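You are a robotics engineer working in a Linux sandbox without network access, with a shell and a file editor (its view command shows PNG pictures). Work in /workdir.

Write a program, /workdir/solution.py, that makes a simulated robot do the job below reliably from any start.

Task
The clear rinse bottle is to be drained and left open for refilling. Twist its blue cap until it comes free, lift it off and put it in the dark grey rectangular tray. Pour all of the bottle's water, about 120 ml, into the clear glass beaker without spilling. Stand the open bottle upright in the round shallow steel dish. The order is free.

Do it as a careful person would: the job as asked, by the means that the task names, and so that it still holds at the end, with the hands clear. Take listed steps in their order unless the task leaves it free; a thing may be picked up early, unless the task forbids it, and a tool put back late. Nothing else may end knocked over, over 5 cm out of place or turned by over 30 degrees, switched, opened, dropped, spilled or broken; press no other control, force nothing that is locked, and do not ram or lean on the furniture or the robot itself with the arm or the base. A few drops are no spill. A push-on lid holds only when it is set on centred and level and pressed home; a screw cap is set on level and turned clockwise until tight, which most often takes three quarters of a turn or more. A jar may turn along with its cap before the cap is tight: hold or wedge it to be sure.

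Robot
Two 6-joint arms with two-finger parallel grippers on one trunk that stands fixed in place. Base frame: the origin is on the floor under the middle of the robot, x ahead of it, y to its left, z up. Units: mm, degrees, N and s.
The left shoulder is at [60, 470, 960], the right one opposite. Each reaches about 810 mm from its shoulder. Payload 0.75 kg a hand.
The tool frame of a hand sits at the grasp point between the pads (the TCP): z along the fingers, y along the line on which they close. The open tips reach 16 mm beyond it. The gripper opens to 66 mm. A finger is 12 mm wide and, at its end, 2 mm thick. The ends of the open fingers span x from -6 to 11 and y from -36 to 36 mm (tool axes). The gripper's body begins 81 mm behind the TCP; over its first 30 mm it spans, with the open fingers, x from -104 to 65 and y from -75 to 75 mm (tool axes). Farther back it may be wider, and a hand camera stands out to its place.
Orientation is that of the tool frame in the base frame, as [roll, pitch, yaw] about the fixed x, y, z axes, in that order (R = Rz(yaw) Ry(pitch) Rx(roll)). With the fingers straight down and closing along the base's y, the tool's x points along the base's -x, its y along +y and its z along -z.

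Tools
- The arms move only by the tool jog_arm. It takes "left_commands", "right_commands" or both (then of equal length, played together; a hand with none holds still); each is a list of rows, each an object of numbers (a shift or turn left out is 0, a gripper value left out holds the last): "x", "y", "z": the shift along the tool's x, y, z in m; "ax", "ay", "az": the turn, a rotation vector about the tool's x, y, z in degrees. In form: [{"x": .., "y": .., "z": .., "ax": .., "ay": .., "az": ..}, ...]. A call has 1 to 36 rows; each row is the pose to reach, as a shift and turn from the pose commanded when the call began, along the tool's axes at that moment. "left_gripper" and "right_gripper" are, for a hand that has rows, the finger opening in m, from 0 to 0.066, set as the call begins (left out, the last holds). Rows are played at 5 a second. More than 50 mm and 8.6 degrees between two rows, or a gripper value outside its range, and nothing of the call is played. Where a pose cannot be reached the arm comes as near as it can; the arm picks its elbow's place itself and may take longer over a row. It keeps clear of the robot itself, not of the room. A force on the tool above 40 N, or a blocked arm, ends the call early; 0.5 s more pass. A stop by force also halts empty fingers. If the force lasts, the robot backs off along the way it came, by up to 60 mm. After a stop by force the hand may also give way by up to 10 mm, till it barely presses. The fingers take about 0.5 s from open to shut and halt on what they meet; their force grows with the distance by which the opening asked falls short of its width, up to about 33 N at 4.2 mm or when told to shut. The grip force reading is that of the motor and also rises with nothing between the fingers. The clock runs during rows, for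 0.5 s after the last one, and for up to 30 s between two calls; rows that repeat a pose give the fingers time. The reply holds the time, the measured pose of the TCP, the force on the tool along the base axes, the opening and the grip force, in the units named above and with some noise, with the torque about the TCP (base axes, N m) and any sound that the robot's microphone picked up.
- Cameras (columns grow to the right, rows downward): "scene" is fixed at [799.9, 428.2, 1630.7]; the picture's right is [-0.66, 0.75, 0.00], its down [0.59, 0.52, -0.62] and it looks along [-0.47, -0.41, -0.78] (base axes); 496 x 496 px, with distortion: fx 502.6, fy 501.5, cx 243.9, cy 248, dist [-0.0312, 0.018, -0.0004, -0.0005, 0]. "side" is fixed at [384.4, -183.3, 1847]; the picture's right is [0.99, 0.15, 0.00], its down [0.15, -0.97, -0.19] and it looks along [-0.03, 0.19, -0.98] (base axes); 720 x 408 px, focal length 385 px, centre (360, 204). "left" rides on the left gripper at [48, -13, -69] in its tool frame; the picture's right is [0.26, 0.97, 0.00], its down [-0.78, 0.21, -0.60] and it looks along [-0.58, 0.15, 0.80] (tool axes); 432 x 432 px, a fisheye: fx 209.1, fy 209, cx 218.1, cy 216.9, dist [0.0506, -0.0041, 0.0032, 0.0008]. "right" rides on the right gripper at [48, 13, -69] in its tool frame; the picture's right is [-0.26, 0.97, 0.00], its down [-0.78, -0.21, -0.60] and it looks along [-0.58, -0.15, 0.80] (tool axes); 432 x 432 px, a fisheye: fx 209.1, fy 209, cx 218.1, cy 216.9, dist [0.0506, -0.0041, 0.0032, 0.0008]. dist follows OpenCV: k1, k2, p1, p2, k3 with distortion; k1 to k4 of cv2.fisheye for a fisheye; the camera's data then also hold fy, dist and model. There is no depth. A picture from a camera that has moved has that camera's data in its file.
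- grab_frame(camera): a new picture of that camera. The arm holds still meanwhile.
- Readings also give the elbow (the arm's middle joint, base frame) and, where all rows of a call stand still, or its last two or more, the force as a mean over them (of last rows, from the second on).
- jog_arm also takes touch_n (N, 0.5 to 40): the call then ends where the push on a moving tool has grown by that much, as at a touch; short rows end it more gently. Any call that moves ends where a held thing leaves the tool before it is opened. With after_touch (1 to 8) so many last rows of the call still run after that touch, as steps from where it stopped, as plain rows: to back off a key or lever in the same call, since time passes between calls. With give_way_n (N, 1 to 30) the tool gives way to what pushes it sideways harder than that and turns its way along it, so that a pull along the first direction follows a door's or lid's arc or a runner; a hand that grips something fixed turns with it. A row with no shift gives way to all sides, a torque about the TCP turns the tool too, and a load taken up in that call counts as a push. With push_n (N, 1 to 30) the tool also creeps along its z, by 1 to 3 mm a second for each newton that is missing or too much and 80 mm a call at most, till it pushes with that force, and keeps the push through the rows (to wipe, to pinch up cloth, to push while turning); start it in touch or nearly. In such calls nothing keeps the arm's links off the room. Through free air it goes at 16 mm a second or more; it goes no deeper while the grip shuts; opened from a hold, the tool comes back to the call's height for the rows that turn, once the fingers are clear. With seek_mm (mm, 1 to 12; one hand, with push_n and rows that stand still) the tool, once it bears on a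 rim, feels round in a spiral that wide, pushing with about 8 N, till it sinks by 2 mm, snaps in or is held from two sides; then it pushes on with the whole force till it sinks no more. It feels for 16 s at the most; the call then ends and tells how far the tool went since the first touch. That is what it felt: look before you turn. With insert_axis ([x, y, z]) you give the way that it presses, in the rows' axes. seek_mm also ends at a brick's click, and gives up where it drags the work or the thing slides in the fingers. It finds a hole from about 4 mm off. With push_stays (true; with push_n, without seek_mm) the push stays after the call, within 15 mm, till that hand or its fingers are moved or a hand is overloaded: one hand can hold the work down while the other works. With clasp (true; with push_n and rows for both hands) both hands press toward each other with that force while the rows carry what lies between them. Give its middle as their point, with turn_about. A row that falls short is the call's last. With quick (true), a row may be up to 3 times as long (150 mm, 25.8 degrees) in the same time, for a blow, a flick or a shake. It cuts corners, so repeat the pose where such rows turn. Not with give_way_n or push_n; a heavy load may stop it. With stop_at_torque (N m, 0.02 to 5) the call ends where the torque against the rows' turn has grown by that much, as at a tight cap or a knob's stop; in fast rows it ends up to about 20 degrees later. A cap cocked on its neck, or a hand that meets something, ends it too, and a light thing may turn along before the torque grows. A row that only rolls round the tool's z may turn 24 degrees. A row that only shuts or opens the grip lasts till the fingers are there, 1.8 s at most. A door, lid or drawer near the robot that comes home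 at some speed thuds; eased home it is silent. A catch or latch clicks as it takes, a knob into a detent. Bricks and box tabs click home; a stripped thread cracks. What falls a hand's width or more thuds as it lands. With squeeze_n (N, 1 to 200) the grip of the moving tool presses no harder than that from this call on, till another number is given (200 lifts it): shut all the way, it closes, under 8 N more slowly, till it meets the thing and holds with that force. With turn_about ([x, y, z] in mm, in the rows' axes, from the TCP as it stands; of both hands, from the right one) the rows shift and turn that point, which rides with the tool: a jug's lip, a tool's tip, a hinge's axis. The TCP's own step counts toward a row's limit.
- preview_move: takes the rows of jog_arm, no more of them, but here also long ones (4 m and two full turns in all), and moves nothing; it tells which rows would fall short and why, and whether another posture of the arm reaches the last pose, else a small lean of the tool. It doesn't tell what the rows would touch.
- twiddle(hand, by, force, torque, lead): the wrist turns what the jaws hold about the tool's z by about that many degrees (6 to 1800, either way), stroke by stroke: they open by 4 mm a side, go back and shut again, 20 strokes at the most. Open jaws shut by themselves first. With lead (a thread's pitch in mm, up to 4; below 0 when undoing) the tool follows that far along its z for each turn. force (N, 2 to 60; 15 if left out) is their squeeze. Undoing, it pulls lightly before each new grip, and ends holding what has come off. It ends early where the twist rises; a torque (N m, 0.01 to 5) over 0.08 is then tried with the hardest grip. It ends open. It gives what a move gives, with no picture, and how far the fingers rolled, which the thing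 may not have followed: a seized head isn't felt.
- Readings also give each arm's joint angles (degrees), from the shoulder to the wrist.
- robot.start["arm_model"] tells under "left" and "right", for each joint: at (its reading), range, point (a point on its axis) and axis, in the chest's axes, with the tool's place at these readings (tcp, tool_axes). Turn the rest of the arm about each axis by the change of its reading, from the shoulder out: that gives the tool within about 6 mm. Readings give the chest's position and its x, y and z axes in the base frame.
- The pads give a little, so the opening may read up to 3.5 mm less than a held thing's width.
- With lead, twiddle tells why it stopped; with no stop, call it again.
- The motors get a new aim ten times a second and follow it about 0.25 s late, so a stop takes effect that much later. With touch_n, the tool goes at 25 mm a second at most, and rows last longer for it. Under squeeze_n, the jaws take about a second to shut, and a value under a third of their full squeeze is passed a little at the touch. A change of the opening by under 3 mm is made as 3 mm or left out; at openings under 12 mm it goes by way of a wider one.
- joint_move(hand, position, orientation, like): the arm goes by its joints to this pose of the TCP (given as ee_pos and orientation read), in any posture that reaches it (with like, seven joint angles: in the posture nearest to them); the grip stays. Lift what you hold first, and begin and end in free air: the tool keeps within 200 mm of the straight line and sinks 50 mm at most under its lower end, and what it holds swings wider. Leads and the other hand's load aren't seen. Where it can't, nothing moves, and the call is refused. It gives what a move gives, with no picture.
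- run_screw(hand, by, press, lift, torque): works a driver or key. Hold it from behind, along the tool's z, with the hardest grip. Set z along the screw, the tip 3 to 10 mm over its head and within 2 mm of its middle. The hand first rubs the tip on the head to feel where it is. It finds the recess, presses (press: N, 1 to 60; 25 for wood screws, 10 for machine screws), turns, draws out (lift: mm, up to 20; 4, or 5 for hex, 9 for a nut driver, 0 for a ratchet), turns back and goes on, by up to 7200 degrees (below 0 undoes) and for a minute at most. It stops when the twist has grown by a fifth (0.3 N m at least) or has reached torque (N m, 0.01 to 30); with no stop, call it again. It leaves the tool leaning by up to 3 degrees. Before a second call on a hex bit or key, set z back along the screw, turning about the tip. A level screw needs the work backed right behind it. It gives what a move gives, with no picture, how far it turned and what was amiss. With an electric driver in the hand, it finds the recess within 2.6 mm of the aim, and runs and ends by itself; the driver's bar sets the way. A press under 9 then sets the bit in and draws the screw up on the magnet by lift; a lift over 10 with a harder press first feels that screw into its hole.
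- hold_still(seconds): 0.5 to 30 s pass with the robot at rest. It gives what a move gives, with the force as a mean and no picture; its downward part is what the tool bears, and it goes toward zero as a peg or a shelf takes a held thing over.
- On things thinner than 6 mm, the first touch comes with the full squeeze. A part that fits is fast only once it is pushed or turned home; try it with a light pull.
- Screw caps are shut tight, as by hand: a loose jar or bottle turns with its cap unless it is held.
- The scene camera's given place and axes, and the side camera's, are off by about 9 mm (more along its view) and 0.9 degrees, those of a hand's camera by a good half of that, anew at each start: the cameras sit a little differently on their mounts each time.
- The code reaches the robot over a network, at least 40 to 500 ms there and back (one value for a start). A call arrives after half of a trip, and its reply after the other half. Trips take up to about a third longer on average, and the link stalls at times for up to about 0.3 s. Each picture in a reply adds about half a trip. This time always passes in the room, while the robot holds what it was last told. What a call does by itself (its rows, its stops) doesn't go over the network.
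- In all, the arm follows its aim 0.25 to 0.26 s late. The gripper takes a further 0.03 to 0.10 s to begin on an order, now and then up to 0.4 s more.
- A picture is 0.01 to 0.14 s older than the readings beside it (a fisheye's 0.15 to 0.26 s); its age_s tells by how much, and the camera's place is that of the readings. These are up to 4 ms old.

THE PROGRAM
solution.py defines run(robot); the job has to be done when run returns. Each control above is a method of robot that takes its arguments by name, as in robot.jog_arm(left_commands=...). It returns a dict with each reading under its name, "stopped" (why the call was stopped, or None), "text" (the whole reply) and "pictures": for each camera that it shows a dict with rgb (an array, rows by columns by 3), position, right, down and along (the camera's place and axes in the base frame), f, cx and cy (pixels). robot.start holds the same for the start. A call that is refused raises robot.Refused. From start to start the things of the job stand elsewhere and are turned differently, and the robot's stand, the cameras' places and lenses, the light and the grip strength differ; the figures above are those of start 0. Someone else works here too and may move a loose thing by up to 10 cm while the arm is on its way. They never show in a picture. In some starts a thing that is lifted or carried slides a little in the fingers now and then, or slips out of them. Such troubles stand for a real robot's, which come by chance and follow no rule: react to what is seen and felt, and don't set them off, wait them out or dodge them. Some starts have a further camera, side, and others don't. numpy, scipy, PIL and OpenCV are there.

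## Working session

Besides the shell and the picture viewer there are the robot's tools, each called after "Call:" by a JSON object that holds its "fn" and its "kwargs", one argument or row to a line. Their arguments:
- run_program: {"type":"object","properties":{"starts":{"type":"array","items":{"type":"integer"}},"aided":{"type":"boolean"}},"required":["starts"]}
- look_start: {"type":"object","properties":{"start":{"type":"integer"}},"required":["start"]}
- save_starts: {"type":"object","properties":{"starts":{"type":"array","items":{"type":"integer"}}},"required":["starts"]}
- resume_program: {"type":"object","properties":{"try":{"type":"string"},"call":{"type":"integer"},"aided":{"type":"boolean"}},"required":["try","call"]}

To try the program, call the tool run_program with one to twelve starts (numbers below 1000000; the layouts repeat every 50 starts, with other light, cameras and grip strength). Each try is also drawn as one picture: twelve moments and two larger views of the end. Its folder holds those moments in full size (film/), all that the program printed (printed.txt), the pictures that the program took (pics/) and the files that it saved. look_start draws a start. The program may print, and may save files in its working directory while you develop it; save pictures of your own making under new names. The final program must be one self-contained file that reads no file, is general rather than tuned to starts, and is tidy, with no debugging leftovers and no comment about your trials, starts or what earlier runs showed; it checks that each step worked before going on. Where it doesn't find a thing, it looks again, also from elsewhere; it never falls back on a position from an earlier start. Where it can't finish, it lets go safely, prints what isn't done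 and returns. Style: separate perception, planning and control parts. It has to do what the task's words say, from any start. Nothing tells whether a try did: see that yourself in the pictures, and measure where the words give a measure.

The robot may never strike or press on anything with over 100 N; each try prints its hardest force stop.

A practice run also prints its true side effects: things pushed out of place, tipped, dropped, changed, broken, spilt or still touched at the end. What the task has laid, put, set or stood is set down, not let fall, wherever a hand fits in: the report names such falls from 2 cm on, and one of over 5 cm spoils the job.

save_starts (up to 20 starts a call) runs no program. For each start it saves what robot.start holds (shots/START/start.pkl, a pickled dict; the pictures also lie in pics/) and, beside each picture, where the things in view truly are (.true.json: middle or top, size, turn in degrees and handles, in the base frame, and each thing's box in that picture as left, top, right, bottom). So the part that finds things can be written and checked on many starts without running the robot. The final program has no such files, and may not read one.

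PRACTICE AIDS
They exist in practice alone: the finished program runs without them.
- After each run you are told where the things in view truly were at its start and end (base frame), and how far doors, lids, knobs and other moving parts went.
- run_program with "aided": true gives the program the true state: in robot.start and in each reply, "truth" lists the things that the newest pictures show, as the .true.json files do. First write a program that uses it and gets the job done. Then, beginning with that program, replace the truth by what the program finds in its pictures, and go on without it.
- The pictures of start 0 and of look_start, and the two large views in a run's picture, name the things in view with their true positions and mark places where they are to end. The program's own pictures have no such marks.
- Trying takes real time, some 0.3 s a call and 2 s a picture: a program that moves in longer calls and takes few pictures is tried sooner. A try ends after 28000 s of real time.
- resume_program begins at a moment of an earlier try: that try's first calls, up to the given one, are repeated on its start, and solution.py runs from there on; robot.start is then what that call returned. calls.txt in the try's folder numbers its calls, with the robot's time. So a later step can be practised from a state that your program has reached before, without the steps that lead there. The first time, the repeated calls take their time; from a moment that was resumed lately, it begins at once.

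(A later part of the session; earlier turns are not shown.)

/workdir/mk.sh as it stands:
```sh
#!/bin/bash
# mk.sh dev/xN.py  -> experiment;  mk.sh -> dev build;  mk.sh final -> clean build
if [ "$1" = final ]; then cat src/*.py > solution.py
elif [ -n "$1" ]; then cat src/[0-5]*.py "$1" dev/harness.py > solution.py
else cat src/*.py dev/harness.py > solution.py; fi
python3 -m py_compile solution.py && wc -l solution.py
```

```bash
cd /workdir && cp -r src old/src_far_attempt && cp old/src_ctx11/*.py src/ && ./mk.sh final && md5sum solution.py old/final_v4.py runs/048_start170/solution.py && uptime && grep -E "STEP|PRINT|TRUTH|FOLD|seen.*lying|NOTE" runs/050_start170/log.txt | sed -n '/STEP take_bottle/,$p' | cut -c1-230 | head -60
```

```text
1752 solution.py
89557deb2b700f0b6e54af6fe8bf9a08  solution.py
89557deb2b700f0b6e54af6fe8bf9a08  old/final_v4.py
89557deb2b700f0b6e54af6fe8bf9a08  runs/048_start170/solution.py
 06:26:02 up 21:55,  0 users,  load average: 0.12, 0.07, 0.03
STEP take_bottle 16 85.8
  seen 22 lying bottle [647.5  75.7 805.5] q0.72 shown1.00 sur 1.0 inf NEW -> [639.7  78.  814.9] err [13.7  3. ]
  seen 24 lying bottle [641.5  80.1 814.1] q0.70 shown0.94 sur 0.3 0.8  -> [640.8  79.2 814.9] err [14.8  4.2]
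STEP shift_bottle 24 103.8
  seen 27 lying bottle [640.9  78.  815. ] q0.73 shown0.90 sur 0.0 0.3  -> [641.2  78.7 814.9] err [15.2  3.7]
  seen 29 lying bottle [636.3  81.5 816.7] q0.68 shown0.76 sur 0.5 1.1  -> [638.8  80.2 814.9] err [12.8  5.2]
  seen 32 lying bottle [634.8  81.4 817.1] q0.74 shown0.72 sur 0.6 1.1  -> [637.3  80.9 815. ] err [11.3  5.9]
  TRUTH 33 lab bottle table [571.  50. 815.] -> left [66.5  3.2 27.6] tilt 90 w 58.0 66.0
  TRUTH 34 lab bottle left [66.5  3.2 27.6] -> left [ 67.5   4.  -28.4] tilt 90 w 58.0 66.0
# 36 jog_arm  130.4  l n13 p[628.5 81.6 823.7] q[37.0 60.7 0.0 41.6 -12.7 46.7 78.6] F[2.6 -2.6 0.8] w44.2 g15.5 NOTE ['stopped in row 4 (left hand): the force on the tool passed its limit at 40 N (the readings are from after the 
  TRUTH 36 lab bottle left [ 67.5   4.  -28.4] -> left [ 71.4   2.2 -20.2] tilt 83 w 44.2 66.0
  FOLD 37 left 30 1.5 [ 1.9 -4.7  0.   3.3 -0.5  2.1  1.7]
  TRUTH 38 lab bottle left [ 71.4   2.2 -20.2] -> left [74.5  2.3 -6.6] tilt 72 w 43.7 66.0
  TRUTH 39 lab bottle left [74.5  2.3 -6.6] -> table [572.  32. 832.] tilt 73 w 43.6 66.0
  TRUTH 40 lab bottle table [572.  32. 832.] -> left [74.3  1.   2.8] tilt 65 w 43.6 66.0
# 42 jog_arm  140.8  l n6 p[617.4 74.2 853.3] q[38.1 57.0 0.0 43.1 -12.5 48.9 79.6] F[17.0 -13.3 1.7] w43.6 g13.5 NOTE ['stopped in row 5 (left hand): the force on the tool passed its limit at 40 N (the readings are from after the
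  TRUTH 43 lab bottle left [74.3  1.   2.8] -> table [568.  26. 836.] tilt 68 w 43.6 66.0
PRINT 43 take_bottle: the left arm was stopped in row 5 (left hand): the force on the tool passed its limit at 40 N (the readings are from after the stop)
STEP recover 43 141.6
  TRUTH 44 lab bottle table [568.  26. 836.] -> left [74.8  1.4  0.8] tilt 67 w 43.6 66.0
  TRUTH 46 lab bottle left [74.8  1.4  0.8] -> table [570.  25. 837.] tilt 66 w 43.6 66.0
  TRUTH 47 lab bottle table [570.  25. 837.] -> left [75.   1.   1.3] tilt 66 w 43.6 66.0
  TRUTH 48 lab bottle left [75.   1.   1.3] -> table [596.  14. 816.] tilt 90 w 66.0 66.0
  FOLD 49 left 30 9.0 [  0.  -20.4   0.   32.8   0.  -12.1   0. ]
STEP take_bottle 56 168.9
  seen 62 lying bottle [657.7  59.7 812.1] q0.73 shown1.00 sur 0.3 inf NEW -> [655.2  60.5 815. ] err [16.2  3.5]
  seen 64 lying bottle [652.8  63.9 813.5] q0.67 shown1.00 sur 0.4 0.8  -> [652.9  62.8 814.9] err [13.9  5.8]
STEP shift_bottle 64 186.5
  FOLD 64 left 54 9.0 [ 0.  -5.3  0.   8.5  0.  -2.9  0. ]
  seen 69 lying bottle [654.3  61.8 810.7] q0.71 shown0.98 sur 1.0 1.0  -> [653.3  62.4 814.8] err [14.3  5.4]
  seen 71 lying bottle [652.3  63.5 815.9] q0.73 shown0.77 sur 0.3 0.4  -> [652.8  62.8 814.9] err [13.8  5.8]
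  seen 73 lying bottle [651.8  64.3 815.8] q0.74 shown0.74 sur 0.2 0.5  -> [652.2  63.2 814.9] err [13.2  6.2]
# 77 jog_arm  219.1  l n13 p[633.8 51.0 845.0] q[36.1 61.0 0.0 38.8 0.1 41.9 85.7] F[0.8 0.0 0.3] w43.6 g16.6 NOTE ['stopped in row 10 (left hand): the force on the tool passed its limit at 40 N (the readings are from after the st
  TRUTH 77 lab bottle table [596.  14. 816.] -> table [595. -11. 832.] tilt 72 w 43.6 66.0
  FOLD 78 left 27 1.5 [ 0.5 -1.   0.   0.1 -0.3  1.4  1.2]
# 79 jog_arm  222.0  l n6 p[634.5 50.9 848.6] q[36.1 60.9 0.0 38.4 -0.1 42.4 85.0] F[-6.4 4.6 -0.7] w43.6 g15.9 NOTE ['stopped in row 6 (left hand): the force on the tool passed its limit at 40 N (the readings are from after the s
  TRUTH 79 lab bottle table [595. -11. 832.] -> table [597. -11. 834.] tilt 70 w 43.6 66.0
PRINT 80 take_bottle: the left arm was stopped in row 6 (left hand): the force on the tool passed its limit at 40 N (the readings are from after the stop)
STEP recover 80 222.8
  TRUTH 85 lab bottle table [597. -11. 834.] -> table [634. -27. 817.] tilt 90 w 65.5 66.0
  FOLD 86 left 26 9.0 [  0.  -23.    0.   37.    0.  -14.1   0. ]
STEP take_bottle 93 250.6
  seen 109 lying bottle [690.5  36.7 815.6] q0.76 shown1.00 sur 0.1 inf NEW -> [691.1  36.7 815. ] err [25.1 12.7]
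PRINT 111 take_bottle: the capped bottle was not found
STEP recover 111 294.9
  FOLD 117 left 42 9.0 [  0.  -13.2   0.   21.2   0.   -7.    0. ]
STEP take_bottle 122 322.4
  seen 138 lying bottle [687.2  37.1 814.6] q0.75 shown1.00 sur 0.0 inf NEW -> [686.8  37.1 815. ] err [20.8 13.1]
PRINT 140 take_bottle: the capped bottle was not found
STEP recover 140 362.6
  FOLD 146 left 43 9.0 [  0.  -12.2   0.   19.7   0.   -6.4   0. ]
STEP take_bottle 151 387.7
  seen 157 lying bottle [686.3  26.6 811.3] q0.78 shown1.00 sur 0.4 inf NEW -> [682.8  28.  815. ] err [16.8  4. ]
  seen 169 lying bottle [686.   36.9 814.8] q0.74 shown1.00 sur 0.0 inf NEW -> [685.8  36.9 815. ] err [19.8 12.9]
PRINT 171 take_bottle: the capped bottle was not found
STEP recover 171 447.5
  FOLD 177 left 44 9.0 [  0.  -11.8   0.   19.    0.   -6.2   0. ]
STEP take_bottle 182 475.3
  seen 198 lying bottle [687.3  35.7 812.9] q0.74 shown1.00 sur 0.2 inf NEW -> [685.1  35.8 815. ] err [19.1 11.8]
PRINT 200 take_bottle: the capped bottle was not found
```

View /workdir/runs/050_start170/film.png

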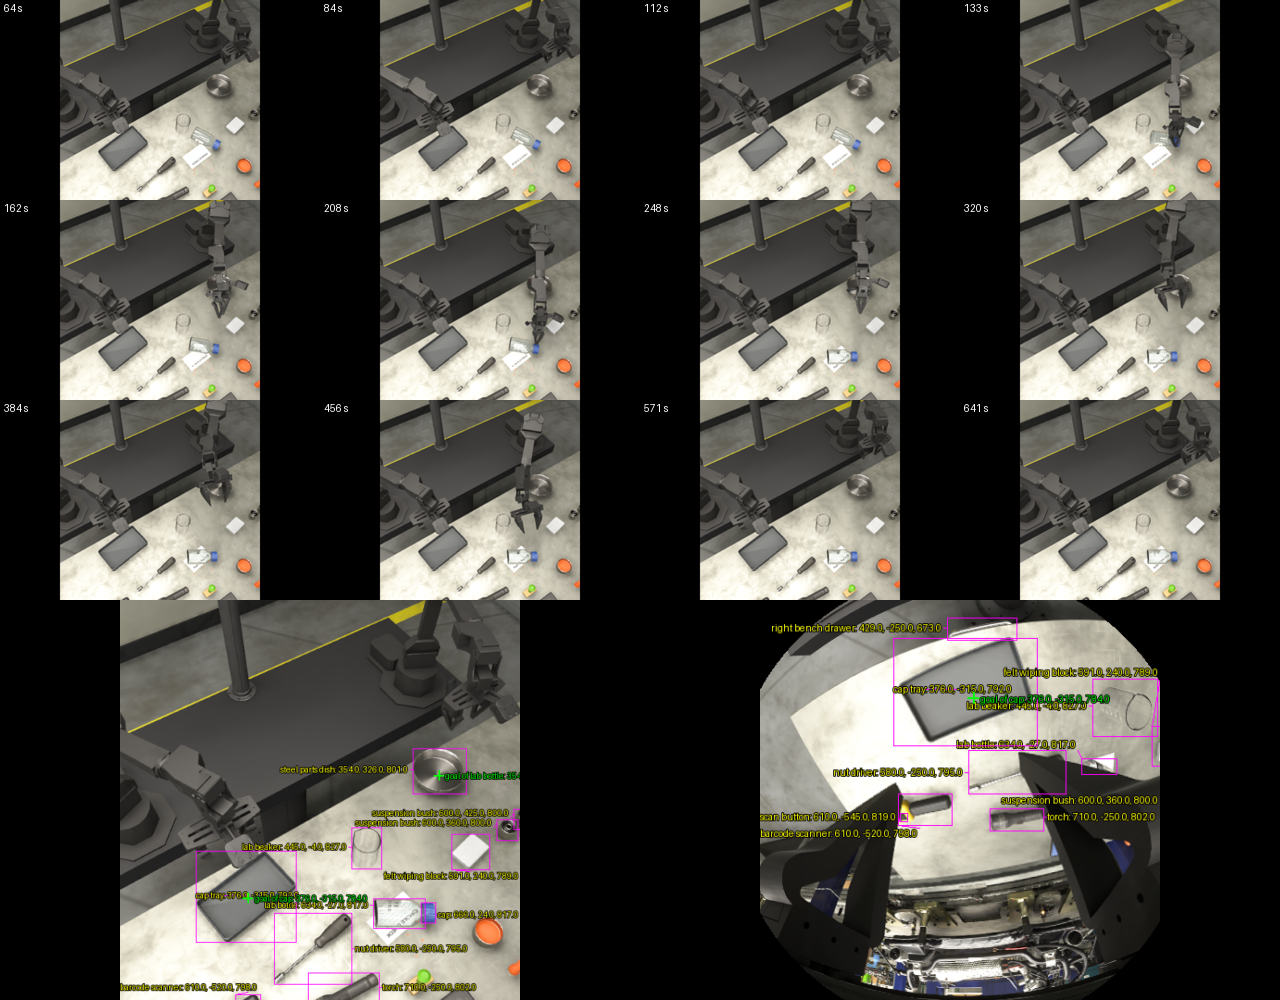

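```bash
cd /workdir && cmp solution.py runs/048_start172/solution.py && echo "same as the last tried program" && grep -nE "open\(|pickle|truth|^import|^from|print\(" solution.py
```

```text
same as the last tried program
2:import cv2
3:import numpy as np
4:from scipy.optimize import least_squares
5:from scipy.spatial.transform import Rotation
1324:                print(f"{step.__name__}: {trouble}")
1333:            print("Done: the cap is in the tray, the water in the beaker and the open bottle in the dish.")
1335:            print("Not done:", "; ".join(step for step, done in steps.items() if not done))
1342:                print(f"{action.__name__}: {trouble}")
```

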